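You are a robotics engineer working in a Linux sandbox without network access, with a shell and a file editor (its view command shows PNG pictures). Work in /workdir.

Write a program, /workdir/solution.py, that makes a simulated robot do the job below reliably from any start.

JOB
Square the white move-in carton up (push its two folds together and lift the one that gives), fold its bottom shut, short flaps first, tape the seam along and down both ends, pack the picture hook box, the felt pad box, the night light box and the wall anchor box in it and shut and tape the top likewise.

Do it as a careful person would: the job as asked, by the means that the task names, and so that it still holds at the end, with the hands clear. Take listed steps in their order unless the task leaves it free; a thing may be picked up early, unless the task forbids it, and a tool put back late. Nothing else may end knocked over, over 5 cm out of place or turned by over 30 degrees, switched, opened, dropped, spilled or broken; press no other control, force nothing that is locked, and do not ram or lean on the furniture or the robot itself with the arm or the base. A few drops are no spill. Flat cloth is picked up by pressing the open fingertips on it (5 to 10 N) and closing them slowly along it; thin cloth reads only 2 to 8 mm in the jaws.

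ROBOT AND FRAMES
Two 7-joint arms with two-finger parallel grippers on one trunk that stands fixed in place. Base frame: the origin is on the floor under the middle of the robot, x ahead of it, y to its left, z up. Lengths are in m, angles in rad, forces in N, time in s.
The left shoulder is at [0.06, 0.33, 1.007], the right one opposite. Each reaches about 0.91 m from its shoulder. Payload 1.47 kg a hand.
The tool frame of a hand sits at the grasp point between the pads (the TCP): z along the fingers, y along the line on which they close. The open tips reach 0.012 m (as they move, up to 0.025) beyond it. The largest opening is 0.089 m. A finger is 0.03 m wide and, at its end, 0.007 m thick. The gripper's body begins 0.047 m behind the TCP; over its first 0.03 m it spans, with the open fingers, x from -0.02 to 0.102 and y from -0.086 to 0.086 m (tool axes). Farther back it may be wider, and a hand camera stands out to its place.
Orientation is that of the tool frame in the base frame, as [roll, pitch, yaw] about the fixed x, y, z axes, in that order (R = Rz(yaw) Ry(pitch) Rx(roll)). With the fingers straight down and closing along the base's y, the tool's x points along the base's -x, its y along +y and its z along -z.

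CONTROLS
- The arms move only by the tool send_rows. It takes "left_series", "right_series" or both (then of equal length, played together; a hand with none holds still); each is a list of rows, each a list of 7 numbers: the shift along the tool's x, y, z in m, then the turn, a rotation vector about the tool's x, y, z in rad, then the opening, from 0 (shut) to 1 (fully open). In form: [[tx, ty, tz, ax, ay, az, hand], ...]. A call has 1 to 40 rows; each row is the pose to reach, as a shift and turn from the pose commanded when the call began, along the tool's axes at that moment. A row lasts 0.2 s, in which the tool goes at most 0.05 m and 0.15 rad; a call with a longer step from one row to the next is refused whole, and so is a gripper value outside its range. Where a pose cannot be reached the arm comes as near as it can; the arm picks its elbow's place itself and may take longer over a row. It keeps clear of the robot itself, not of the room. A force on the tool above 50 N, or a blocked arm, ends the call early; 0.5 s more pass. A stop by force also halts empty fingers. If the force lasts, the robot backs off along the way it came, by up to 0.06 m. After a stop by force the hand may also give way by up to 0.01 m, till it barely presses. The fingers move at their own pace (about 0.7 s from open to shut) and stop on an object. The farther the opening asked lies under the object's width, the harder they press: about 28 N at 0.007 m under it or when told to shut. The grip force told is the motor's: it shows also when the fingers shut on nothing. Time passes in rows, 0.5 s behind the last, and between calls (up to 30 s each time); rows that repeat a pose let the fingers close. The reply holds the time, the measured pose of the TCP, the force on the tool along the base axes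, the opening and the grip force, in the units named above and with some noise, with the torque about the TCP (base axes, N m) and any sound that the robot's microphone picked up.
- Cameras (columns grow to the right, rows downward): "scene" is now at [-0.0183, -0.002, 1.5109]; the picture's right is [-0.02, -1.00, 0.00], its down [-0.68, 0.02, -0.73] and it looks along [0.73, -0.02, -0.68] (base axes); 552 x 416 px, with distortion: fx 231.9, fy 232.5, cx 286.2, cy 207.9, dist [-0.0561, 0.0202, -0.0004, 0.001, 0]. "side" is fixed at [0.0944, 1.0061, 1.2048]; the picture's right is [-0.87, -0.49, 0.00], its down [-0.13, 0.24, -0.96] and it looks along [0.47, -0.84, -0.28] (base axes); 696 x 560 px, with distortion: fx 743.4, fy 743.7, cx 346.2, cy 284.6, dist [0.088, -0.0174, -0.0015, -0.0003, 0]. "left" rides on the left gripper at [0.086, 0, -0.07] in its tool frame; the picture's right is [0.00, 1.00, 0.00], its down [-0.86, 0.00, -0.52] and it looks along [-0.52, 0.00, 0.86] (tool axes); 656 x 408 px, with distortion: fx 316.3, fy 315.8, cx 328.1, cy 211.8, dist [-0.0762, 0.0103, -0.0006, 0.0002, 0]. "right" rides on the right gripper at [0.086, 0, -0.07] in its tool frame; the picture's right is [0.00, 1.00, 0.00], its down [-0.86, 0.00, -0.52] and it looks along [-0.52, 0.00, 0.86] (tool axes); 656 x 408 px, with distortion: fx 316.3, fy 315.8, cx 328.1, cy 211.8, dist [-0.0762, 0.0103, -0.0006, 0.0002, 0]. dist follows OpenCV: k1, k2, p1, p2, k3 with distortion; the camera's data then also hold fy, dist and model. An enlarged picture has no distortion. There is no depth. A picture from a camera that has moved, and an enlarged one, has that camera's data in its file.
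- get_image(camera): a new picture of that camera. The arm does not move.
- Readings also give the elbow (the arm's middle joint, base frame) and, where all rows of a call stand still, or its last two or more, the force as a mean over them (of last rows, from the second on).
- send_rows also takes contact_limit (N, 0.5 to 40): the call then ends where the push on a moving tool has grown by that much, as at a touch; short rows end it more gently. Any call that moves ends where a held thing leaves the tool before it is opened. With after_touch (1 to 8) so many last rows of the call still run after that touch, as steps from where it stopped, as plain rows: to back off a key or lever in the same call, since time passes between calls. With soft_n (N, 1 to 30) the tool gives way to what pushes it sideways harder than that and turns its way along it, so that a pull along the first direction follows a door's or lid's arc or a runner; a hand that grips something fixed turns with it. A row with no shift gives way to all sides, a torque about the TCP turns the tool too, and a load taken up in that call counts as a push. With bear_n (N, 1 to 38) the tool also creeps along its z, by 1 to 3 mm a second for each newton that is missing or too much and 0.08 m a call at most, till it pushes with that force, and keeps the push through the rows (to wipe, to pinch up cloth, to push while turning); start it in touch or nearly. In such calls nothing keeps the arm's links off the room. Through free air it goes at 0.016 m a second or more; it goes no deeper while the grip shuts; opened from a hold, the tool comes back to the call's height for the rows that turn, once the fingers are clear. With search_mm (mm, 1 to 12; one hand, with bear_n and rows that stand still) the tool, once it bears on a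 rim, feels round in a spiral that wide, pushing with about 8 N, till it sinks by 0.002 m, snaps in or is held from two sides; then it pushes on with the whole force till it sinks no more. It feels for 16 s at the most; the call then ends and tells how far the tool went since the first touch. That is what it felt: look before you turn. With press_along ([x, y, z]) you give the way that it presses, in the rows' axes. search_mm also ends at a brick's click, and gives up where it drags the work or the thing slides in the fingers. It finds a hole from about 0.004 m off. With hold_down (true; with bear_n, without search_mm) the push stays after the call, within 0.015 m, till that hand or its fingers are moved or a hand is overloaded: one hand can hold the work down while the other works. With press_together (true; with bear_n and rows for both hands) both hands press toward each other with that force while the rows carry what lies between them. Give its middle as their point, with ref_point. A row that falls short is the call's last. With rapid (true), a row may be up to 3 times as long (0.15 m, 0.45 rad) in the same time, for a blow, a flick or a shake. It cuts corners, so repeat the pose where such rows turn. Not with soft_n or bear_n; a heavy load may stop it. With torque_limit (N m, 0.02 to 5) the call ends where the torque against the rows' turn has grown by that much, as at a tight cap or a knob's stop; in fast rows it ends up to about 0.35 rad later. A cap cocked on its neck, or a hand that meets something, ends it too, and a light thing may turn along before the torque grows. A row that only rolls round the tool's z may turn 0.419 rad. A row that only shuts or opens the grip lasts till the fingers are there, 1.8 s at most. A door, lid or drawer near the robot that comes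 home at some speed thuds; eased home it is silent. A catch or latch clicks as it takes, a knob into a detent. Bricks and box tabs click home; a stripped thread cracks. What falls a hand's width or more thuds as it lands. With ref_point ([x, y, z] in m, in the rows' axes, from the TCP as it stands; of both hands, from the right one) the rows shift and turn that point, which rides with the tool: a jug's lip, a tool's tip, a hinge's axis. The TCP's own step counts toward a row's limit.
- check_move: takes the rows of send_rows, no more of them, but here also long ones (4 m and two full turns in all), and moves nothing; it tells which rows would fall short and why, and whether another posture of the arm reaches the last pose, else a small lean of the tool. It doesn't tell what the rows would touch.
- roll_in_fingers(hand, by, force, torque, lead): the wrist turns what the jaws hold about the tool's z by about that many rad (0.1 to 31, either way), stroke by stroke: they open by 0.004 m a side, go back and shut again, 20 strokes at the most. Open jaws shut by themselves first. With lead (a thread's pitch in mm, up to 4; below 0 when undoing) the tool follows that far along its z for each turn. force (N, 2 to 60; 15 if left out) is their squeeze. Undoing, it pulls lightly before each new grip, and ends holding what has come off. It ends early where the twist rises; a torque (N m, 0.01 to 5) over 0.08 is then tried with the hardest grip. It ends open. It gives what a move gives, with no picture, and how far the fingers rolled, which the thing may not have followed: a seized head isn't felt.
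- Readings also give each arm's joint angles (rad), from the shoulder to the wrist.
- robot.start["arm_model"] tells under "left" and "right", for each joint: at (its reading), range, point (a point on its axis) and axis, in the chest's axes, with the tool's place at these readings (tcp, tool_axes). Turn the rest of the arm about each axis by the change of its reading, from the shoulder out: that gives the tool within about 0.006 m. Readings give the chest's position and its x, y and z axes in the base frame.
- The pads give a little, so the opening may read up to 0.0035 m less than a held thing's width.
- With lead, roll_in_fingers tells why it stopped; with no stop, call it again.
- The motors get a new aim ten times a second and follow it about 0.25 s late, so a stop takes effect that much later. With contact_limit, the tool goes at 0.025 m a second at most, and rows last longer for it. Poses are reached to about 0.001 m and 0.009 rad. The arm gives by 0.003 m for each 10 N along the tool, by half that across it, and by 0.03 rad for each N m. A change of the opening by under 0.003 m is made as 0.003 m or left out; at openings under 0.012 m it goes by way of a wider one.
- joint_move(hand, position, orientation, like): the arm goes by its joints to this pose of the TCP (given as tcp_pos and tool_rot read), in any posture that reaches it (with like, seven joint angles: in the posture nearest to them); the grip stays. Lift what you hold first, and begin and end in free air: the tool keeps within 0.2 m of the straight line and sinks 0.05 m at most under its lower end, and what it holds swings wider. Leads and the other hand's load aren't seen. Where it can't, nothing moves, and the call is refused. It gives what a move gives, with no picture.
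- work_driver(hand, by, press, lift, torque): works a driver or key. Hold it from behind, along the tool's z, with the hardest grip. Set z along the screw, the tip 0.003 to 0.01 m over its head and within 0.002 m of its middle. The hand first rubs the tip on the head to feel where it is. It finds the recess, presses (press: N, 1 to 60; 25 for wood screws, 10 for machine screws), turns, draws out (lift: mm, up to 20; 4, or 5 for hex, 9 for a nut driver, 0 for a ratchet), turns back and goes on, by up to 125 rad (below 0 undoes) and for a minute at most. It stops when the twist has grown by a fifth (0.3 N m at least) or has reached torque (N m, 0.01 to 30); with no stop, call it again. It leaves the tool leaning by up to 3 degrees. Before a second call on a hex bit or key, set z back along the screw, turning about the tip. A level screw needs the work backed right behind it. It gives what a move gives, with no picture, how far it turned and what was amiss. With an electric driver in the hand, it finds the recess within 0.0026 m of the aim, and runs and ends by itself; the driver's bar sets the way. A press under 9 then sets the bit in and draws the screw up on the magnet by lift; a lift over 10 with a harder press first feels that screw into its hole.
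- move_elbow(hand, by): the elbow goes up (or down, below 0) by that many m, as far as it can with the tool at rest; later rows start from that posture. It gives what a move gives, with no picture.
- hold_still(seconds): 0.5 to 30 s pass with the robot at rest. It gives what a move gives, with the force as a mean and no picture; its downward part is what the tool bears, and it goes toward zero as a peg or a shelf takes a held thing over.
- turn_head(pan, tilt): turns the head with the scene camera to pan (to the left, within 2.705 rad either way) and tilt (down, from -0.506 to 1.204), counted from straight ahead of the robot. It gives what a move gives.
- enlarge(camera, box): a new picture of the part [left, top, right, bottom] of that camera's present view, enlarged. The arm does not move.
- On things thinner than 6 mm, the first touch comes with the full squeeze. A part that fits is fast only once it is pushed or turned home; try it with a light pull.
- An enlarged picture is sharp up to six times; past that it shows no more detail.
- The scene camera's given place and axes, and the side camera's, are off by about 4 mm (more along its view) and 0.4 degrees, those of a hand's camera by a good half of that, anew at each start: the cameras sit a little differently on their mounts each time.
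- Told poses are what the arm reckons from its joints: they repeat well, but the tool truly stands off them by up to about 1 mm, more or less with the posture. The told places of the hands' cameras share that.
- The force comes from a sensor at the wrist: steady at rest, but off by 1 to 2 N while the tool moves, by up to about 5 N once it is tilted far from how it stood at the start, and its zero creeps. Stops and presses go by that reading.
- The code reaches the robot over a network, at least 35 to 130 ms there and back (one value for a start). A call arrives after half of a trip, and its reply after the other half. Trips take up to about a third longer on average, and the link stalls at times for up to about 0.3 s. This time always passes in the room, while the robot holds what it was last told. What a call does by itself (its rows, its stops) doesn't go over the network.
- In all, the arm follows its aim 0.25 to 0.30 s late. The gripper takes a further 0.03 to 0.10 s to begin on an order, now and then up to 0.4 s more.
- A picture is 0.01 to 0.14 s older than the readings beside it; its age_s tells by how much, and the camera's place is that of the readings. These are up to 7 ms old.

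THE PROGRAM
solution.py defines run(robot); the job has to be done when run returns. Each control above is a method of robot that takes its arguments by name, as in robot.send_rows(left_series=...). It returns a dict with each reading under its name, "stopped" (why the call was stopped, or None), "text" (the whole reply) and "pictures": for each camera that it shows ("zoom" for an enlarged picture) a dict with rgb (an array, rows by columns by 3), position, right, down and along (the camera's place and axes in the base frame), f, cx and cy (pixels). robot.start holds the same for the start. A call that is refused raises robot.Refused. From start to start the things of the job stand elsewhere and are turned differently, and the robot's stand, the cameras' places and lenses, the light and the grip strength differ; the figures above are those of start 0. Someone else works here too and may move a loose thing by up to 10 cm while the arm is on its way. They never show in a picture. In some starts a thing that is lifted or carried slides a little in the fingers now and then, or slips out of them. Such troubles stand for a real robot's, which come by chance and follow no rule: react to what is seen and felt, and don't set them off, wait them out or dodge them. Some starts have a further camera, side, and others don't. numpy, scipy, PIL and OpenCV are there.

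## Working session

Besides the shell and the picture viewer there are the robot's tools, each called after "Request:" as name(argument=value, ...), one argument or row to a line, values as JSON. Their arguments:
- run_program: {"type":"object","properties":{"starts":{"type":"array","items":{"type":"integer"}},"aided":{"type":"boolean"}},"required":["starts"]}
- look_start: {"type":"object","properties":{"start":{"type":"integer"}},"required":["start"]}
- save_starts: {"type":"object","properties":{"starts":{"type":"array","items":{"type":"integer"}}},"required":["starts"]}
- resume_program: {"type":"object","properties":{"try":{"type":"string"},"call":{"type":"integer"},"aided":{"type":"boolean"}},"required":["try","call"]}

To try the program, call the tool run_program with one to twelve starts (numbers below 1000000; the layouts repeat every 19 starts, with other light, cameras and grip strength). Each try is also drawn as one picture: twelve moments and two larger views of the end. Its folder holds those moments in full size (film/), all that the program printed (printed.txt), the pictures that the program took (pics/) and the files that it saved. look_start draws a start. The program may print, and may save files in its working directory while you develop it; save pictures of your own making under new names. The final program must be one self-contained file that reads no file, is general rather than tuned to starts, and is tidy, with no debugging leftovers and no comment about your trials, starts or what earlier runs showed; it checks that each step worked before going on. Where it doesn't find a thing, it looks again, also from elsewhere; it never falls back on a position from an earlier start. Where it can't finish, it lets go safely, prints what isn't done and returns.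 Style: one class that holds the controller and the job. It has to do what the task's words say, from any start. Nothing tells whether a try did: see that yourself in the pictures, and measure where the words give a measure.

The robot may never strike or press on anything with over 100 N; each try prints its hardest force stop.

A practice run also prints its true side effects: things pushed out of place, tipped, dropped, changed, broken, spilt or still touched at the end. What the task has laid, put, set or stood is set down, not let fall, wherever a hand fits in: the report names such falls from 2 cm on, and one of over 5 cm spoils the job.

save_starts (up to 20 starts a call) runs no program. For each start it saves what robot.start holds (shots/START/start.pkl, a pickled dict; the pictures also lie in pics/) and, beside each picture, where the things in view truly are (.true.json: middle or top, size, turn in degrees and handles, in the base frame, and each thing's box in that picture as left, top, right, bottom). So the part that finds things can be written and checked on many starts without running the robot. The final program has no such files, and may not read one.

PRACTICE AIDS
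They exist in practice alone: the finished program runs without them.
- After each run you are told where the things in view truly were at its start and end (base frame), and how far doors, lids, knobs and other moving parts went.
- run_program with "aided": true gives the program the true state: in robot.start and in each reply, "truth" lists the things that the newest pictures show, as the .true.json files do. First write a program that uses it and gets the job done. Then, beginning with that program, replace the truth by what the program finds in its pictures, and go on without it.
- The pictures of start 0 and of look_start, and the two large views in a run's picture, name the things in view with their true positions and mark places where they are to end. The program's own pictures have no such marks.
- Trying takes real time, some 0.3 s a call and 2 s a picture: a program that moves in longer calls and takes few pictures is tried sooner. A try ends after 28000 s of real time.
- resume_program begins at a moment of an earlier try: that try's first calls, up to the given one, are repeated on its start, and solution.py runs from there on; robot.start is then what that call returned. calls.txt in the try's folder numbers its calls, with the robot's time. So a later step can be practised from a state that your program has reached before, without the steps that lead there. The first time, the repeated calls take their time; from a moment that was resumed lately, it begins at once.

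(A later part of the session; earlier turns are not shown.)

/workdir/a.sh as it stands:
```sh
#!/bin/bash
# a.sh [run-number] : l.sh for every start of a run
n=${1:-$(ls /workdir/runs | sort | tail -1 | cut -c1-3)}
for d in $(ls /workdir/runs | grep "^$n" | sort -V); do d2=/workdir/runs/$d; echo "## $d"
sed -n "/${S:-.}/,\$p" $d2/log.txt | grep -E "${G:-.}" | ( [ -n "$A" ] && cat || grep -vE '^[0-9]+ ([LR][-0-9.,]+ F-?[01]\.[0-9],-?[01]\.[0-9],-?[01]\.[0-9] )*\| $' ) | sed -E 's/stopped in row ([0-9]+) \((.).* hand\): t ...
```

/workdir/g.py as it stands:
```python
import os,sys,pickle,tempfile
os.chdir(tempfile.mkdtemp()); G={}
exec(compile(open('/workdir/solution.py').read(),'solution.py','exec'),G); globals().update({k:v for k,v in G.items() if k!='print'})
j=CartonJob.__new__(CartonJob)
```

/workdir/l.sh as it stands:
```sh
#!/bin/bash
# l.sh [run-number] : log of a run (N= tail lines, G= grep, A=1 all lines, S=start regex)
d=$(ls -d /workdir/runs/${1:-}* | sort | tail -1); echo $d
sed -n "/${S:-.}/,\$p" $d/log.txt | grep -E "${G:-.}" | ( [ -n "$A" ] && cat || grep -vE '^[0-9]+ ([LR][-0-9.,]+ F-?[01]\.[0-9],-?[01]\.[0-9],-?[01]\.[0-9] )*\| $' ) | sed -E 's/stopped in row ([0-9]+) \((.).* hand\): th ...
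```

Request:
run_program(
  starts=[39,42,45,49,37,34,38,24],
  aided=true,
)

```text
start 39: the program ran to its end; ended at 940 s after 455 calls; force stops 0; side effects: none; picture: runs/080_start39/film.png
truly, at the start (base frame, m): white move-in carton middle [0.59, -0.23, 0.742], turned -90.0 degrees; picture hook box middle [0.652, 0.213, 0.766], turned -79.0 degrees; white move-in carton inside top [0.545, -0.23, 0.818], turned -90.0 degrees; felt pad box middle [0.674, 0.099, 0.763], turned -79.0 degrees; night light box middle [0.75, 0.233, 0.768], turned -79.0 degrees; wall anchor box middle [0.772, 0.119, 0.765], turned -79.0 degrees; white move-in carton left bottom flap middle [0.505, -0.195, 0.748], turned to 0.0 degrees (shut 90.0, open 0.0); white move-in carton front bottom flap middle [0.501, -0.23, 0.742], turned to 0.0 degrees (shut 90.0, open 0.0); white move-in carton left wall middle [0.59, -0.195, 0.748], turned to 2.0 degrees (shut 90.0, open 0.0); white move-in carton back bottom flap middle [0.501, -0.38, 0.751], turned to 0.0 degrees (shut 90.0, open 0.0); white move-in carton right bottom flap middle [0.505, -0.415, 0.744], turned to -0.0 degrees (shut 90.0, open 0.0); white move-in carton back wall middle [0.59, -0.38, 0.751], turned to 178.0 degrees (shut 90.0, open 0.0); spares board middle [0.712, 0.166, 0.744], turned -79.0 degrees; white move-in carton left top flap middle [0.675, -0.195, 0.748], turned to 0.0 degrees (shut 90.0, open 0.0); white move-in carton front top flap middle [0.679, -0.23, 0.742], turned to 0.0 degrees (shut 90.0, open 0.0)
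truly, at the end (base frame, m): white move-in carton middle [0.564, -0.203, 0.792], turned 153.0 degrees; picture hook box middle [0.633, -0.174, 0.764], turned -116.0 degrees; white move-in carton inside top [0.598, -0.135, 0.748], turned 153.0 degrees; felt pad box middle [0.568, -0.143, 0.76], turned -116.0 degrees; night light box middle [0.639, -0.177, 0.8], turned -117.0 degrees; wall anchor box middle [0.575, -0.144, 0.79], turned -116.0 degrees; red tape gun middle [0.619, -0.575, 0.769], turned 0.0 degrees
truly, parts that move: white move-in carton left bottom flap turns from 90 (shut) to 0 (open) degrees: 0 at the start, 0 to 153.5 on the way, 89.7 at the end; white move-in carton front bottom flap turns from 90 (shut) to 0 (open) degrees: 0 at the start, -0.4 to 90.4 on the way, 90 at the end; white move-in carton left wall turns from 90 (shut) to 0 (open) degrees: 2 at the start, 2 to 135 on the way, 88 at the end; white move-in carton back bottom flap turns from 90 (shut) to 0 (open) degrees: 0 at the start, -1.5 to 90.4 on the way, 90 at the end; white move-in carton right bottom flap turns from 90 (shut) to 0 (open) degrees: -0 at the start, -0 to 154.8 on the way, 89.7 at the end; white move-in carton back wall turns from 90 (shut) to 0 (open) degrees: 178 at the start, 45 to 178 on the way, 92 at the end; white move-in carton left top flap turns from 90 (shut) to 0 (open) degrees: 0 at the start, 0 to 104.7 on the way, 90 at the end; white move-in carton front top flap turns from 90 (shut) to 0 (open) degrees: 0 at the start, -109.4 to 90.3 on the way, 90.3 at the end

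start 42: the program ran to its end; ended at 969 s after 478 calls; force stops 0; side effects: none; picture: runs/080_start42/film.png
truly, at the start (base frame, m): white move-in carton middle [0.628, -0.256, 0.742], turned -120.0 degrees; picture hook box middle [0.729, 0.182, 0.766], turned 109.0 degrees; white move-in carton inside top [0.59, -0.234, 0.818], turned -120.0 degrees; felt pad box middle [0.691, 0.292, 0.763], turned 109.0 degrees; night light box middle [0.635, 0.149, 0.768], turned 109.0 degrees; wall anchor box middle [0.596, 0.258, 0.765], turned 109.0 degrees; white move-in carton back bottom flap middle [0.476, -0.342, 0.751], turned to 0.0 degrees (shut 90.0, open 0.0); white move-in carton front bottom flap middle [0.552, -0.212, 0.742], turned to 0.0 degrees (shut 90.0, open 0.0); white move-in carton right bottom flap middle [0.462, -0.374, 0.744], turned to -0.0 degrees (shut 90.0, open 0.0); white move-in carton left bottom flap middle [0.573, -0.183, 0.748], turned to 0.0 degrees (shut 90.0, open 0.0); white move-in carton back wall middle [0.553, -0.386, 0.751], turned to 178.0 degrees (shut 90.0, open 0.0); white move-in carton left wall middle [0.646, -0.226, 0.748], turned to 2.0 degrees (shut 90.0, open 0.0); spares board middle [0.663, 0.22, 0.744], turned 109.0 degrees; white move-in carton back top flap middle [0.63, -0.431, 0.751], turned to 0.0 degrees (shut 90.0, open 0.0); white move-in carton front top flap middle [0.705, -0.301, 0.742], turned to 0.0 degrees (shut 90.0, open 0.0); white move-in carton left top flap middle [0.72, -0.269, 0.748], turned to 0.0 degrees (shut 90.0, open 0.0)
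truly, at the end (base frame, m): white move-in carton middle [0.58, -0.222, 0.792], turned 154.0 degrees; picture hook box middle [0.648, -0.193, 0.764], turned 64.0 degrees; white move-in carton inside top [0.615, -0.153, 0.748], turned 154.0 degrees; felt pad box middle [0.584, -0.163, 0.76], turned 64.0 degrees; night light box middle [0.654, -0.194, 0.8], turned 64.0 degrees; wall anchor box middle [0.587, -0.162, 0.79], turned 64.0 degrees; red tape gun middle [0.618, -0.576, 0.769], turned -14.0 degrees
truly, parts that move: white move-in carton back bottom flap turns from 90 (shut) to 0 (open) degrees: 0 at the start, -1.5 to 90.4 on the way, 90 at the end; white move-in carton front bottom flap turns from 90 (shut) to 0 (open) degrees: 0 at the start, -0.2 to 90.4 on the way, 90 at the end; white move-in carton right bottom flap turns from 90 (shut) to 0 (open) degrees: -0 at the start, -0 to 150.9 on the way, 89.7 at the end; white move-in carton left bottom flap turns from 90 (shut) to 0 (open) degrees: 0 at the start, 0 to 156.4 on the way, 89.7 at the end; white move-in carton back wall turns from 90 (shut) to 0 (open) degrees: 178 at the start, 45 to 178 on the way, 92.3 at the end; white move-in carton left wall turns from 90 (shut) to 0 (open) degrees: 2 at the start, 2 to 135 on the way, 87.7 at the end; white move-in carton back top flap turns from 90 (shut) to 0 (open) degrees: 0 at the start, -58.8 to 90.9 on the way, 90.3 at the end; white move-in carton front top flap turns from 90 (shut) to 0 (open) degrees: 0 at the start, -110.3 to 90.3 on the way, 90.3 at the end

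start 45: the program ran to its end; ended at 962 s after 469 calls; force stops 0; side effects: none; picture: runs/080_start45/film.png
truly, at the start (base frame, m): white move-in carton middle [0.632, -0.18, 0.742], turned -96.0 degrees; picture hook box middle [0.693, 0.198, 0.766], turned 173.0 degrees; white move-in carton inside top [0.588, -0.175, 0.818], turned -96.0 degrees; felt pad box middle [0.577, 0.211, 0.763], turned 173.0 degrees; night light box middle [0.681, 0.099, 0.768], turned 173.0 degrees; wall anchor box middle [0.566, 0.112, 0.765], turned 173.0 degrees; white move-in carton left bottom flap middle [0.551, -0.136, 0.748], turned to 0.0 degrees (shut 90.0, open 0.0); white move-in carton front bottom flap middle [0.544, -0.171, 0.742], turned to 0.0 degrees (shut 90.0, open 0.0); white move-in carton back bottom flap middle [0.529, -0.32, 0.751], turned to 0.0 degrees (shut 90.0, open 0.0); white move-in carton left wall middle [0.636, -0.145, 0.748], turned to 2.0 degrees (shut 90.0, open 0.0); white move-in carton right bottom flap middle [0.53, -0.355, 0.744], turned to -0.0 degrees (shut 90.0, open 0.0); white move-in carton back wall middle [0.618, -0.329, 0.751], turned to 178.0 degrees (shut 90.0, open 0.0); spares board middle [0.629, 0.155, 0.744], turned 173.0 degrees; white move-in carton left top flap middle [0.72, -0.153, 0.748], turned to 0.0 degrees (shut 90.0, open 0.0); white move-in carton front top flap middle [0.721, -0.188, 0.742], turned to 0.0 degrees (shut 90.0, open 0.0); white move-in carton back top flap middle [0.706, -0.338, 0.751], turned to 0.0 degrees (shut 90.0, open 0.0)
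truly, at the end (base frame, m): white move-in carton middle [0.604, -0.232, 0.792], turned 163.0 degrees; picture hook box middle [0.667, -0.193, 0.764], turned 73.0 degrees; white move-in carton inside top [0.626, -0.158, 0.748], turned 163.0 degrees; felt pad box middle [0.604, -0.173, 0.759], turned 73.0 degrees; night light box middle [0.67, -0.196, 0.8], turned 73.0 degrees; wall anchor box middle [0.601, -0.175, 0.79], turned -107.0 degrees; red tape gun middle [0.578, -0.526, 0.769], turned 0.0 degrees
truly, parts that move: white move-in carton left bottom flap turns from 90 (shut) to 0 (open) degrees: 0 at the start, 0 to 158.4 on the way, 89.7 at the end; white move-in carton front bottom flap turns from 90 (shut) to 0 (open) degrees: 0 at the start, -0.1 to 90.5 on the way, 90 at the end; white move-in carton back bottom flap turns from 90 (shut) to 0 (open) degrees: 0 at the start, -1.5 to 90.4 on the way, 90 at the end; white move-in carton left wall turns from 90 (shut) to 0 (open) degrees: 2 at the start, 2 to 135 on the way, 88.1 at the end; white move-in carton right bottom flap turns from 90 (shut) to 0 (open) degrees: -0 at the start, -0 to 151.4 on the way, 89.7 at the end; white move-in carton back wall turns from 90 (shut) to 0 (open) degrees: 178 at the start, 45 to 178 on the way, 91.9 at the end; white move-in carton left top flap turns from 90 (shut) to 0 (open) degrees: 0 at the start, 0 to 104.7 on the way, 90 at the end; white move-in carton front top flap turns from 90 (shut) to 0 (open) degrees: 0 at the start, -108.2 to 90.3 on the way, 90.3 at the end

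start 49: the program ran to its end; ended at 946 s after 485 calls; force stops 0; side effects: none; picture: runs/080_start49/film.png
truly, at the start (base frame, m): white move-in carton middle [0.59, -0.28, 0.742], turned -90.0 degrees; picture hook box middle [0.538, 0.032, 0.766], turned -79.0 degrees; white move-in carton inside top [0.545, -0.28, 0.818], turned -90.0 degrees; felt pad box middle [0.559, -0.082, 0.763], turned -79.0 degrees; night light box middle [0.636, 0.05, 0.768], turned -79.0 degrees; wall anchor box middle [0.657, -0.064, 0.765], turned -79.0 degrees; spares board middle [0.598, -0.016, 0.744], turned -79.0 degrees; white move-in carton left bottom flap middle [0.505, -0.245, 0.748], turned to 0.0 degrees (shut 90.0, open 0.0); white move-in carton front bottom flap middle [0.501, -0.28, 0.742], turned to 0.0 degrees (shut 90.0, open 0.0); white move-in carton back bottom flap middle [0.501, -0.43, 0.751], turned to 0.0 degrees (shut 90.0, open 0.0); white move-in carton left wall middle [0.59, -0.245, 0.748], turned to 2.0 degrees (shut 90.0, open 0.0); white move-in carton right bottom flap middle [0.505, -0.465, 0.744], turned to -0.0 degrees (shut 90.0, open 0.0); white move-in carton back wall middle [0.59, -0.43, 0.751], turned to 178.0 degrees (shut 90.0, open 0.0); white move-in carton left top flap middle [0.675, -0.245, 0.748], turned to 0.0 degrees (shut 90.0, open 0.0); white move-in carton right wall middle [0.59, -0.465, 0.744], turned to 2.0 degrees (shut 90.0, open 0.0)
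truly, at the end (base frame, m): white move-in carton middle [0.538, -0.369, 0.792], turned 163.0 degrees; picture hook box middle [0.603, -0.331, 0.764], turned -106.0 degrees; white move-in carton inside top [0.56, -0.295, 0.748], turned 163.0 degrees; felt pad box middle [0.531, -0.307, 0.76], turned -106.0 degrees; night light box middle [0.603, -0.333, 0.8], turned -107.0 degrees; wall anchor box middle [0.534, -0.307, 0.79], turned -107.0 degrees; red tape gun middle [0.607, -0.617, 0.769], turned 15.0 degrees; white move-in carton front top flap middle [0.549, -0.332, 0.843], turned to 90.3 degrees (shut 90.0, open 0.0)
truly, parts that move: white move-in carton left bottom flap turns from 90 (shut) to 0 (open) degrees: 0 at the start, 0 to 155.8 on the way, 89.7 at the end; white move-in carton front bottom flap turns from 90 (shut) to 0 (open) degrees: 0 at the start, 0 to 90.4 on the way, 90 at the end; white move-in carton back bottom flap turns from 90 (shut) to 0 (open) degrees: 0 at the start, -1.5 to 90.4 on the way, 90 at the end; white move-in carton left wall turns from 90 (shut) to 0 (open) degrees: 2 at the start, 2 to 135 on the way, 87.6 at the end; white move-in carton right bottom flap turns from 90 (shut) to 0 (open) degrees: -0 at the start, -0 to 150.9 on the way, 89.7 at the end; white move-in carton back wall turns from 90 (shut) to 0 (open) degrees: 178 at the start, 45 to 178 on the way, 92.4 at the end; white move-in carton left top flap turns from 90 (shut) to 0 (open) degrees: 0 at the start, 0 to 104.7 on the way, 90 at the end; white move-in carton right wall turns from 90 (shut) to 0 (open) degrees: 2 at the start, 2 to 135 on the way, 87.6 at the end

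start 37: the program ran to its end; ended at 920 s after 447 calls; force stops 0; side effects: none; picture: runs/080_start37/film.png
truly, at the start (base frame, m): white move-in carton middle [0.668, -0.175, 0.742], turned -83.0 degrees; picture hook box middle [0.608, 0.135, 0.766], turned -51.0 degrees; white move-in carton inside top [0.624, -0.18, 0.818], turned -83.0 degrees; felt pad box middle [0.681, 0.045, 0.763], turned -51.0 degrees; night light box middle [0.686, 0.198, 0.768], turned -51.0 degrees; wall anchor box middle [0.759, 0.108, 0.765], turned -51.0 degrees; white move-in carton front bottom flap middle [0.58, -0.186, 0.742], turned to 0.0 degrees (shut 90.0, open 0.0); white move-in carton left bottom flap middle [0.58, -0.15, 0.748], turned to 0.0 degrees (shut 90.0, open 0.0); white move-in carton back bottom flap middle [0.599, -0.334, 0.751], turned to 0.0 degrees (shut 90.0, open 0.0); white move-in carton right bottom flap middle [0.608, -0.369, 0.744], turned to -0.0 degrees (shut 90.0, open 0.0); white move-in carton left wall middle [0.664, -0.14, 0.748], turned to 2.0 degrees (shut 90.0, open 0.0)
truly, at the end (base frame, m): white move-in carton middle [0.61, -0.236, 0.792], turned 162.0 degrees; picture hook box middle [0.673, -0.194, 0.764], turned -108.0 degrees; white move-in carton inside top [0.633, -0.163, 0.748], turned 162.0 degrees; felt pad box middle [0.604, -0.174, 0.76], turned -107.0 degrees; night light box middle [0.677, -0.195, 0.8], turned -107.0 degrees; wall anchor box middle [0.61, -0.173, 0.79], turned -108.0 degrees
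truly, parts that move: white move-in carton front bottom flap turns from 90 (shut) to 0 (open) degrees: 0 at the start, -0.1 to 90.4 on the way, 90 at the end; white move-in carton left bottom flap turns from 90 (shut) to 0 (open) degrees: 0 at the start, 0 to 158.4 on the way, 89.7 at the end; white move-in carton back bottom flap turns from 90 (shut) to 0 (open) degrees: 0 at the start, -1.5 to 90.3 on the way, 90 at the end; white move-in carton right bottom flap turns from 90 (shut) to 0 (open) degrees: -0 at the start, -0 to 150 on the way, 89.7 at the end; white move-in carton left wall turns from 90 (shut) to 0 (open) degrees: 2 at the start, 2 to 135 on the way, 87.6 at the end; white move-in carton back wall turns from 90 (shut) to 0 (open) degrees: 178 at the start, 45 to 178 on the way, 92.4 at the end; white move-in carton right wall turns from 90 (shut) to 0 (open) degrees: 2 at the start, 2 to 135 on the way, 87.6 at the end; white move-in carton back top flap turns from 90 (shut) to 0 (open) degrees: 0 at the start, -59.4 to 90.8 on the way, 90.3 at the end

start 34: the program ran to its end; ended at 941 s after 466 calls; force stops 0; side effects: none; picture: runs/080_start34/film.png
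truly, at the start (base frame, m): white move-in carton middle [0.709, -0.347, 0.742], turned 90.0 degrees; picture hook box middle [0.682, 0.032, 0.766], turned 79.0 degrees; white move-in carton inside top [0.754, -0.347, 0.818], turned 90.0 degrees; felt pad box middle [0.704, 0.145, 0.763], turned 79.0 degrees; night light box middle [0.584, 0.05, 0.768], turned 79.0 degrees; wall anchor box middle [0.606, 0.164, 0.765], turned 79.0 degrees; white move-in carton left top flap middle [0.624, -0.382, 0.748], turned to 0.0 degrees (shut 90.0, open 0.0); white move-in carton front top flap middle [0.62, -0.347, 0.742], turned to 0.0 degrees (shut 90.0, open 0.0); white move-in carton back top flap middle [0.62, -0.197, 0.751], turned to 0.0 degrees (shut 90.0, open 0.0); white move-in carton right top flap middle [0.624, -0.162, 0.744], turned to -0.0 degrees (shut 90.0, open 0.0); white move-in carton left wall middle [0.709, -0.382, 0.748], turned to 2.0 degrees (shut 90.0, open 0.0); white move-in carton back wall middle [0.709, -0.197, 0.751], turned to 178.0 degrees (shut 90.0, open 0.0); white move-in carton right wall middle [0.709, -0.162, 0.744], turned to 2.0 degrees (shut 90.0, open 0.0)
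truly, at the end (base frame, m): white move-in carton middle [0.653, -0.094, 0.792], turned -16.0 degrees; picture hook box middle [0.676, -0.201, 0.764], turned 74.0 degrees; white move-in carton inside top [0.632, -0.167, 0.748], turned -16.0 degrees; felt pad box middle [0.609, -0.182, 0.76], turned 74.0 degrees; night light box middle [0.683, -0.204, 0.8], turned 74.0 degrees; wall anchor box middle [0.612, -0.184, 0.79], turned 74.0 degrees
truly, parts that move: white move-in carton left top flap turns from 90 (shut) to 0 (open) degrees: 0 at the start, 0 to 112.5 on the way, 90 at the end; white move-in carton front top flap turns from 90 (shut) to 0 (open) degrees: 0 at the start, -58.8 to 90.9 on the way, 90.3 at the end; white move-in carton back top flap turns from 90 (shut) to 0 (open) degrees: 0 at the start, -109 to 90.3 on the way, 90.3 at the end; white move-in carton right top flap turns from 90 (shut) to 0 (open) degrees: -0 at the start, -0 to 104.7 on the way, 90 at the end; white move-in carton left wall turns from 90 (shut) to 0 (open) degrees: 2 at the start, 2 to 135 on the way, 88 at the end; white move-in carton back wall turns from 90 (shut) to 0 (open) degrees: 178 at the start, 45 to 178 on the way, 92 at the end; white move-in carton right wall turns from 90 (shut) to 0 (open) degrees: 2 at the start, 2 to 135 on the way, 88 at the end; white move-in carton back bottom flap turns from 90 (shut) to 0 (open) degrees: 0 at the start, -0.1 to 90.4 on the way, 90 at the end

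start 38: the program ran to its end; ended at 911 s after 471 calls; force stops 0; side effects: none; picture: runs/080_start38/film.png
truly, at the start (base frame, m): white move-in carton middle [0.69, -0.23, 0.742], turned -90.0 degrees; picture hook box middle [0.805, 0.281, 0.766], turned -172.0 degrees; white move-in carton inside top [0.645, -0.23, 0.818], turned -90.0 degrees; felt pad box middle [0.69, 0.264, 0.763], turned -172.0 degrees; night light box middle [0.82, 0.182, 0.768], turned -172.0 degrees; wall anchor box middle [0.705, 0.165, 0.765], turned -172.0 degrees; white move-in carton back bottom flap middle [0.601, -0.38, 0.751], turned to 0.0 degrees (shut 90.0, open 0.0); white move-in carton front bottom flap middle [0.601, -0.23, 0.742], turned to 0.0 degrees (shut 90.0, open 0.0); white move-in carton left bottom flap middle [0.605, -0.195, 0.748], turned to 0.0 degrees (shut 90.0, open 0.0); white move-in carton right bottom flap middle [0.605, -0.415, 0.744], turned to -0.0 degrees (shut 90.0, open 0.0); white move-in carton back wall middle [0.69, -0.38, 0.751], turned to 178.0 degrees (shut 90.0, open 0.0); white move-in carton left wall middle [0.69, -0.195, 0.748], turned to 2.0 degrees (shut 90.0, open 0.0); white move-in carton back top flap middle [0.779, -0.38, 0.751], turned to 0.0 degrees (shut 90.0, open 0.0); white move-in carton front top flap middle [0.779, -0.23, 0.742], turned to 0.0 degrees (shut 90.0, open 0.0); white move-in carton left top flap middle [0.775, -0.195, 0.748], turned to 0.0 degrees (shut 90.0, open 0.0); red tape gun middle [0.72, -0.575, 0.769], turned 0.0 degrees
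truly, at the end (base frame, m): white move-in carton middle [0.615, -0.23, 0.792], turned 163.0 degrees; picture hook box middle [0.678, -0.187, 0.764], turned 73.0 degrees; white move-in carton inside top [0.638, -0.157, 0.748], turned 163.0 degrees; felt pad box middle [0.609, -0.171, 0.76], turned 73.0 degrees; night light box middle [0.68, -0.192, 0.8], turned 72.0 degrees; wall anchor box middle [0.613, -0.172, 0.79], turned 73.0 degrees
truly, parts that move: white move-in carton back bottom flap turns from 90 (shut) to 0 (open) degrees: 0 at the start, -1.5 to 90.4 on the way, 90 at the end; white move-in carton front bottom flap turns from 90 (shut) to 0 (open) degrees: 0 at the start, -0.2 to 90.4 on the way, 90 at the end; white move-in carton left bottom flap turns from 90 (shut) to 0 (open) degrees: 0 at the start, 0 to 151.4 on the way, 89.7 at the end; white move-in carton right bottom flap turns from 90 (shut) to 0 (open) degrees: -0 at the start, -0 to 156.3 on the way, 89.7 at the end; white move-in carton back wall turns from 90 (shut) to 0 (open) degrees: 178 at the start, 45 to 178 on the way, 92.5 at the end; white move-in carton left wall turns from 90 (shut) to 0 (open) degrees: 2 at the start, 2 to 135 on the way, 87.5 at the end; white move-in carton back top flap turns from 90 (shut) to 0 (open) degrees: 0 at the start, -59.7 to 90.9 on the way, 90.3 at the end; white move-in carton front top flap turns from 90 (shut) to 0 (open) degrees: 0 at the start, -108.3 to 90.3 on the way, 90.3 at the end

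start 24: the program ran to its end; ended at 982 s after 500 calls; force stops 0; side effects: none; picture: runs/080_start24/film.png
truly, at the start (base frame, m): white move-in carton middle [0.635, -0.15, 0.742], turned -87.0 degrees; picture hook box middle [0.794, 0.209, 0.766], turned -127.0 degrees; white move-in carton inside top [0.591, -0.152, 0.818], turned -87.0 degrees; felt pad box middle [0.724, 0.117, 0.763], turned -127.0 degrees; night light box middle [0.874, 0.149, 0.768], turned -127.0 degrees; wall anchor box middle [0.804, 0.056, 0.765], turned -127.0 degrees; white move-in carton left bottom flap middle [0.549, -0.119, 0.748], turned to 0.0 degrees (shut 90.0, open 0.0); white move-in carton front bottom flap middle [0.547, -0.154, 0.742], turned to 0.0 degrees (shut 90.0, open 0.0); white move-in carton back bottom flap middle [0.554, -0.304, 0.751], turned to 0.0 degrees (shut 90.0, open 0.0); white move-in carton left wall middle [0.634, -0.115, 0.748], turned to 2.0 degrees (shut 90.0, open 0.0); white move-in carton right bottom flap middle [0.559, -0.339, 0.744], turned to -0.0 degrees (shut 90.0, open 0.0); white move-in carton back wall middle [0.643, -0.3, 0.751], turned to 178.0 degrees (shut 90.0, open 0.0); white move-in carton right wall middle [0.644, -0.335, 0.744], turned to 2.0 degrees (shut 90.0, open 0.0); white move-in carton left top flap middle [0.718, -0.111, 0.748], turned to 0.0 degrees (shut 90.0, open 0.0); white move-in carton front top flap middle [0.724, -0.145, 0.742], turned to 0.0 degrees (shut 90.0, open 0.0); white move-in carton back top flap middle [0.731, -0.295, 0.751], turned to 0.0 degrees (shut 90.0, open 0.0)
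truly, at the end (base frame, m): white move-in carton middle [0.608, -0.225, 0.792], turned 164.0 degrees; picture hook box middle [0.673, -0.184, 0.764], turned 74.0 degrees; white move-in carton inside top [0.629, -0.151, 0.748], turned 164.0 degrees; felt pad box middle [0.604, -0.165, 0.76], turned 74.0 degrees; night light box middle [0.681, -0.185, 0.8], turned 74.0 degrees; wall anchor box middle [0.608, -0.165, 0.79], turned 74.0 degrees
truly, parts that move: white move-in carton left bottom flap turns from 90 (shut) to 0 (open) degrees: 0 at the start, 0 to 151.4 on the way, 89.7 at the end; white move-in carton front bottom flap turns from 90 (shut) to 0 (open) degrees: 0 at the start, -0.1 to 90.4 on the way, 90 at the end; white move-in carton back bottom flap turns from 90 (shut) to 0 (open) degrees: 0 at the start, -1.5 to 90.5 on the way, 90 at the end; white move-in carton left wall turns from 90 (shut) to 0 (open) degrees: 2 at the start, 2 to 135 on the way, 88.1 at the end; white move-in carton right bottom flap turns from 90 (shut) to 0 (open) degrees: -0 at the start, -0 to 155.7 on the way, 89.7 at the end; white move-in carton back wall turns from 90 (shut) to 0 (open) degrees: 178 at the start, 45 to 178 on the way, 91.9 at the end; white move-in carton right wall turns from 90 (shut) to 0 (open) degrees: 2 at the start, 2 to 135 on the way, 88.1 at the end; white move-in carton left top flap turns from 90 (shut) to 0 (open) degrees: 0 at the start, 0 to 104.6 on the way, 90 at the end
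```

```bash
cd /workdir; G='=== (end|fail)|!!|where|File|MOVED|Error|thud|leant|glimpse|out of reach|slip \[ *-?([2-9]|[0-9][0-9])' W=170 ./a.sh 080; python3 -W ignore tabs.py 080
```

```text
## 080_start24
  note glimpse (0.6395,-0.1515,-15.7) lw=88 ERR 6,1,-0.7
  note glimpse (0.6305,-0.1515,-16.0) lw=88 ERR 6,1,-0.0
=== end call 500 t=982 carton (0.6280,-0.1500,-16.0) L-0.8,-0.1,0.0,1.8,-0.0,1.4,-0.8 R-0.6,-0.1,-0.2,1.8,-0.0,1.4,-0.8
## 080_start34
52 L0.531,-0.297,0.866 F1.1,-0.3,-3.2 R0.472,-0.648,1.038 F-0.5,0.2,0.1 left hand out of reach, approached as far as the arm can: row 7 (row 7: the arm is stretched; shor
  note glimpse (0.6395,-0.1615,-14.5) lw=88 ERR 3,-2,-0.5
  note glimpse (0.6340,-0.1685,-16.3) lw=88 ERR 1,-3,-0.3
=== end call 466 t=941 carton (0.6315,-0.1665,-15.3) L-0.6,-0.1,-0.2,1.8,-0.0,1.4,-0.8 R-0.5,-0.1,-0.2,1.8,-0.0,1.4,-0.7
## 080_start37
  note glimpse (0.6265,-0.1705,-15.5) lw=87 ERR -0,1,-0.5
  note glimpse (0.6325,-0.1640,-17.9) lw=87 ERR 5,0,0.1
=== end call 447 t=920 carton (0.6280,-0.1615,-17.9) L-0.9,-0.1,0.1,1.8,0.0,1.4,-0.8 R-0.6,-0.1,-0.2,1.8,-0.0,1.4,-0.8
## 080_start38
  note glimpse (0.6315,-0.1525,-16.1) lw=87 ERR 3,1,-1.1
  note glimpse (0.6360,-0.1580,-17.0) lw=87 ERR 3,0,0.0
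=== end call 471 t=911 carton (0.6340,-0.1565,-16.5) L-0.8,-0.1,-0.0,1.8,-0.0,1.4,-0.8 R-0.5,-0.1,-0.2,1.8,-0.0,1.4,-0.7
## 080_start39
  note glimpse (0.6025,-0.1165,-24.6) lw=87 ERR 1,4,-0.6
  note glimpse (0.5970,-0.1345,-26.4) lw=88 ERR 3,1,0.6
=== end call 455 t=939 carton (0.5990,-0.1350,-26.7) L-0.7,-0.1,-0.1,1.8,-0.0,1.4,-0.8 R-0.7,-0.1,-0.1,1.8,-0.0,1.4,-0.8
## 080_start42
  note glimpse (0.6040,-0.1325,-23.2) lw=87 ERR -1,-2,-0.2
  note glimpse (0.6040,-0.1505,-26.4) lw=87 ERR -5,-1,0.6
=== end call 478 t=969 carton (0.6075,-0.1515,-26.9) L-0.6,-0.1,-0.2,1.8,-0.0,1.4,-0.8 R-0.7,-0.1,-0.0,1.8,-0.0,1.4,-0.8
## 080_start45
  note glimpse (0.6300,-0.1555,-16.1) lw=88 ERR 5,-1,-1.1
  note glimpse (0.6245,-0.1595,-16.7) lw=88 ERR 4,-1,0.3
=== end call 469 t=961 carton (0.6265,-0.1595,-16.2) L-0.6,-0.1,-0.2,1.8,-0.0,1.4,-0.8 R-0.5,-0.1,-0.2,1.8,-0.0,1.4,-0.7
## 080_start49
  note glimpse (0.5675,-0.2905,-15.2) lw=87 ERR 1,1,-0.2
  note glimpse (0.5420,-0.2860,-20.9) lw=87 ERR -2,-2,-1.9
  note glimpse (0.5600,-0.2870,-16.0) lw=87 ERR 3,10,1.0
  note glimpse (0.5580,-0.2960,-18.0) lw=87 ERR 3,0,-1.0
=== end call 485 t=945 carton (0.5550,-0.2940,-17.2) L-0.6,-0.1,-0.2,1.8,-0.0,1.4,-0.8 R-0.6,-0.1,-0.2,1.8,-0.0,1.4,-0.7
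_start24 s07 [-12  66] | _start24 s09 [ 49 106] | _start24 end [-12   1   5 109] | 
_start34 s07 [-12  -2   2  62] | _start34 s09 [ 47 104] | _start34 end [-12  -4   1  93  94  95] | 
_start37 s07 [-12   2   7  66] | _start37 s09 [ 46 102] | _start37 end [-12  -7  -1 101] | 
_start38 s07 [-12  65] | _start38 s09 [ 47 103] | _start38 end [-12  -3   2 103] | 
_start39 s07 [-12  -3   2  60] | _start39 s09 [ 48 102] | _start39 end [-12  -5  -1  99] | 
_start42 s07 [-12   1   5  25] | _start42 s09 [44 99] | _start42 end [-12   2   7 109] | 
_start45 s07 [-12  -3   1  59] | _start45 s09 [ 46 100] | _start45 end [-12  -3   1 102] | 
_start49 s07 [-12   1   6  65] | _start49 s09 [45 97] | _start49 end [-12  -7  -1  99] | 
```

View /workdir/v/a.png

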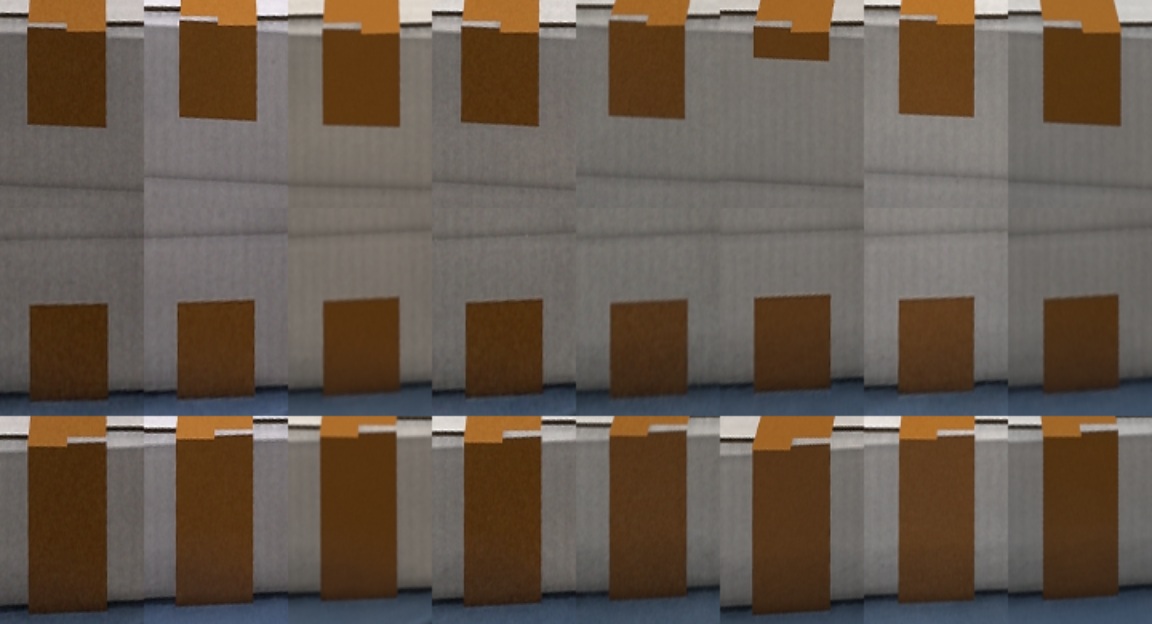

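```bash
cd /workdir && S='=== s06' A=1 N=400 W=200 ./l.sh 080_start42 | sed -n '/note glimpse/,/=== s07/p' | head -70 | cut -c1-150
```

```text
  note glimpse (0.6040,-0.1325,-23.2) lw=87 ERR -1,-2,-0.2
157 R0.650,-0.386,0.982 F-0.1,-0.2,3.7 w0.0219 | inhand=50,-18,4/0
158 R0.728,-0.311,0.985 F-0.8,0.4,3.7 w0.0219 | 
159 get_image | inhand=48,-18,4/0
  note slip [-1.7  0.8]
160 R0.761,-0.207,1.041 F-0.9,0.5,4.1 w0.0219 | inhand=50,-18,4/1
161 get_image | inhand=50,-18,6/1
  note slip [-1.7  0.8]
162 R0.757,-0.204,1.042 F0.1,-0.1,3.6 w0.0219 | inhand=50,-18,4/0
163 R0.753,-0.203,1.042 F-0.2,0.1,0.1 w0.0219 | 
164 R0.749,-0.201,1.042 F-0.5,0.2,0.0 w0.0219 | 
165 R0.745,-0.200,1.043 F-2.6,1.0,-0.1 w0.0219 | 
166 R0.744,-0.200,1.042 F-3.2,1.2,0.2 w0.0219 | 
167 R0.742,-0.200,1.042 F-4.1,1.1,0.1 w0.0219 | inhand=50,-18,4/1
168 R0.740,-0.200,1.042 F-5.2,1.8,-0.3 w0.0224 | inhand=50,-18,4/0
169 R0.737,-0.199,1.042 F-5.6,2.2,-0.1 w0.0224 | inhand=50,-20,4/0
170 R0.737,-0.198,1.107 F-4.9,2.2,-0.1 w0.0228 heard: rip, rip | 
171 R0.724,-0.191,1.126 F-0.3,-0.2,0.1 w0.0219 | inhand=50,-18,4/1
172 R0.724,-0.191,1.124 F0.0,0.1,-0.1 w0.0219 | 
173 R0.724,-0.191,1.123 F-0.2,-0.3,-0.1 w0.0219 | 
174 R0.724,-0.190,1.122 F-0.2,0.1,-3.1 w0.0219 heard: rip | inhand=50,-18,4/0
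175 R0.724,-0.191,1.122 F-0.5,0.2,-5.5 w0.0219 | 
176 R0.724,-0.191,1.122 F-0.7,0.3,-6.5 w0.0219 | 
177 R0.724,-0.191,1.122 F-0.7,0.0,-4.9 w0.0219 | inhand=50,-18,4/1
178 R0.724,-0.191,1.122 F-0.6,-0.1,-3.7 w0.0219 | 
179 R0.723,-0.191,1.122 F-0.5,0.3,-5.4 w0.0219 | 
180 R0.724,-0.191,1.122 F-0.5,0.5,-7.5 w0.0219 | inhand=50,-18,4/0
181 R0.707,-0.183,1.121 F-1.3,-0.1,-7.3 w0.0219 heard: rip | inhand=48,-18,4/1
182 R0.707,-0.183,1.121 F0.0,0.0,-4.2 w0.0219 | inhand=50,-18,4/1
183 R0.707,-0.183,1.121 F0.0,0.0,-5.3 w0.0219 | 
184 R0.707,-0.183,1.121 F-0.4,0.2,-7.7 w0.0219 | inhand=50,-18,4/0
185 R0.662,-0.164,1.120 F-1.1,0.3,-8.4 w0.0219 heard: rip, rip | inhand=48,-18,4/1
186 L0.548,-0.107,0.959 F0.2,0.4,0.3 | C=0.573,-0.198,0.866/-23/90
187 L0.615,-0.059,0.974 F-0.1,0.8,0.3 | 
188 L0.615,-0.059,0.944 F0.3,0.1,-0.2 | 
189 L0.614,-0.059,0.940 F0.5,-0.1,-3.2 | 
190 L0.614,-0.059,0.939 F2.6,-1.9,-9.9 | 
191 L0.614,-0.059,0.939 F4.7,-3.6,-15.5 | C=0.573,-0.199,0.866/-23/90 inhand=48,-18,4/0
  note slip [-1.   0.5]
193 R0.454,-0.074,1.074 F-1.3,0.6,-7.7 w0.0224 heard: rip, rip, rip QR-1.8,0.7,2.2,2.6,1.9,0.6,-0.3 | C=0.573,-0.200,0.866/-23/90 ktf=0 ftf=3 inhand=4
194 R0.392,-0.048,1.043 F-0.4,0.0,0.1 w0.0219 heard: rip, rip QR-1.9,0.7,2.4,2.8,2.2,0.6,-0.8 | inhand=48,-20,4/-1
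195 R0.392,-0.048,1.040 F-0.6,-0.2,-2.1 w0.0219 QR-1.9,0.7,2.3,2.8,2.2,0.7,-0.8 | inhand=48,-20,4/0
196 R0.391,-0.048,1.039 F0.0,-0.4,-4.6 w0.0219 QR-1.9,0.7,2.3,2.8,2.2,0.7,-0.8 | 
197 R0.392,-0.048,1.037 F-0.3,-0.7,-6.2 w0.0219 QR-1.9,0.7,2.3,2.8,2.2,0.7,-0.8 | 
198 R0.359,-0.034,1.036 F-0.6,0.2,-6.1 w0.0219 heard: rip QR-1.9,0.7,2.4,2.9,2.3,0.6,-0.9 | inhand=48,-22,4/0
199 R0.341,-0.026,1.030 F-0.1,-0.1,0.0 w0.0219 QR-1.9,0.7,2.5,2.9,2.4,0.6,-0.9 | inhand=48,-22,4/-1
200 R0.344,-0.028,1.029 F0.0,-0.1,0.0 w0.0219 QR-1.9,0.7,2.5,2.9,2.4,0.6,-0.9 | inhand=48,-20,4/0
201 R0.346,-0.028,1.030 F2.1,-1.6,-1.3 w0.0219 heard: rip QR-1.9,0.7,2.5,2.9,2.4,0.6,-0.9 | inhand=46,-20,4/0
202 L0.615,-0.061,0.939 F2.2,-0.9,-14.7 R0.346,-0.028,1.030 F3.1,-2.2,-1.8 w0.0219 QR-1.9,0.7,2.5,2.9,2.4,0.6,-0.9 | C=0.574,-0.200,0.866/-23/90 ftf=2
203 R0.348,-0.028,1.031 F4.5,-2.8,-2.9 w0.0219 QR-1.9,0.7,2.5,2.9,2.4,0.6,-0.9 | C=0.575,-0.200,0.866/-23/90 inhand=48,-22,4/-1
204 L0.616,-0.061,0.939 F-0.6,1.0,-13.7 R0.349,-0.029,1.031 F5.9,-3.3,-3.8 w0.0219 QR-1.9,0.7,2.5,2.9,2.3,0.6,-0.9 | C=0.576,-0.201,0.866/-23/90 inhan
205 R0.350,-0.030,0.969 F2.4,-1.5,-0.6 w0.0219 QR-1.9,0.5,2.3,2.9,2.3,0.9,-1.0 | C=0.578,-0.201,0.866/-22/90 ftf=1 inhand=48,-20,4/-1
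206 R0.379,-0.042,1.009 F2.6,-1.1,0.6 w0.0219 QR-1.9,0.6,2.3,2.8,2.2,0.8,-0.6 | C=0.579,-0.201,0.866/-22/90 inhand=46,-20,2/-2
207 R0.389,-0.047,1.017 F2.2,-1.6,0.5 w0.0219 QR-1.9,0.6,2.3,2.8,2.2,0.7,-0.5 | inhand=46,-20,4/-1
208 R0.396,-0.050,1.023 F2.8,-1.4,0.4 w0.0219 QR-1.9,0.6,2.3,2.8,2.1,0.7,-0.4 | inhand=46,-20,2/-2
209 R0.404,-0.053,1.029 F3.1,-1.6,0.0 w0.0219 heard: snap QR-1.9,0.6,2.2,2.8,2.1,0.7,-0.4 | inhand=46,-20,2/-1
210 R0.357,-0.033,1.001 F-0.6,-0.2,0.4 w0.0219 QR-1.9,0.6,2.3,2.9,2.3,0.8,-0.7 | 
211 L0.614,-0.060,1.044 F0.2,0.6,0.4 R0.382,-0.044,1.126 F-0.5,-0.5,0.3 w0.0219 QR-1.8,0.9,2.5,2.7,2.2,0.3,-0.3 | C=0.576,-0.199,0.866/-22/90 ktf=1
212 L0.390,0.610,1.079 F-0.3,-0.1,-0.1 | 
213 L0.380,0.640,1.080 F-0.3,-0.4,0.1 | 
214 R0.544,-0.499,0.983 F-0.5,0.1,-0.1 w0.0219 | inhand=48,-18,2/-1
215 R0.551,-0.554,0.814 F-0.2,0.1,-0.3 w0.0219 | t-sh=0.941,-0.712,0.786/0/0 inhand=48,-16,4/-2
216 R0.568,-0.582,0.776 F-0.3,-0.1,-0.5 w0.0219 | gun=0.619,-0.576,0.770/-14/1
217 R0.568,-0.582,0.776 F-0.1,0.1,-3.8 | gun=0.619,-0.576,0.769/-14/0
218 R0.567,-0.583,0.895 F-0.4,0.1,-3.5 | 
219 R0.379,-0.640,1.080 F-0.5,0.1,-4.1 | 
220 R0.380,-0.640,1.079 F-0.3,-0.1,-4.3 JOINTMOVE | 
  fit 78 (0.6040,-0.1325,-23.2) -> (0.6060,-0.1320,-22.0) seen 0.93 0.2s
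  found ((-,-,-,-),2) (0.6060,-0.1320,-22.0) lw=87 ERR -0,-2,0.0
=== s07 call 222 t=454 carton (0.6060,-0.1320,-22.0) L-0.8,-0.1,0.1,1.8,0.0,1.4,-0.8 R-0.7,-0.1,-0.0,1.8,0.0,1.4,-0.8
```

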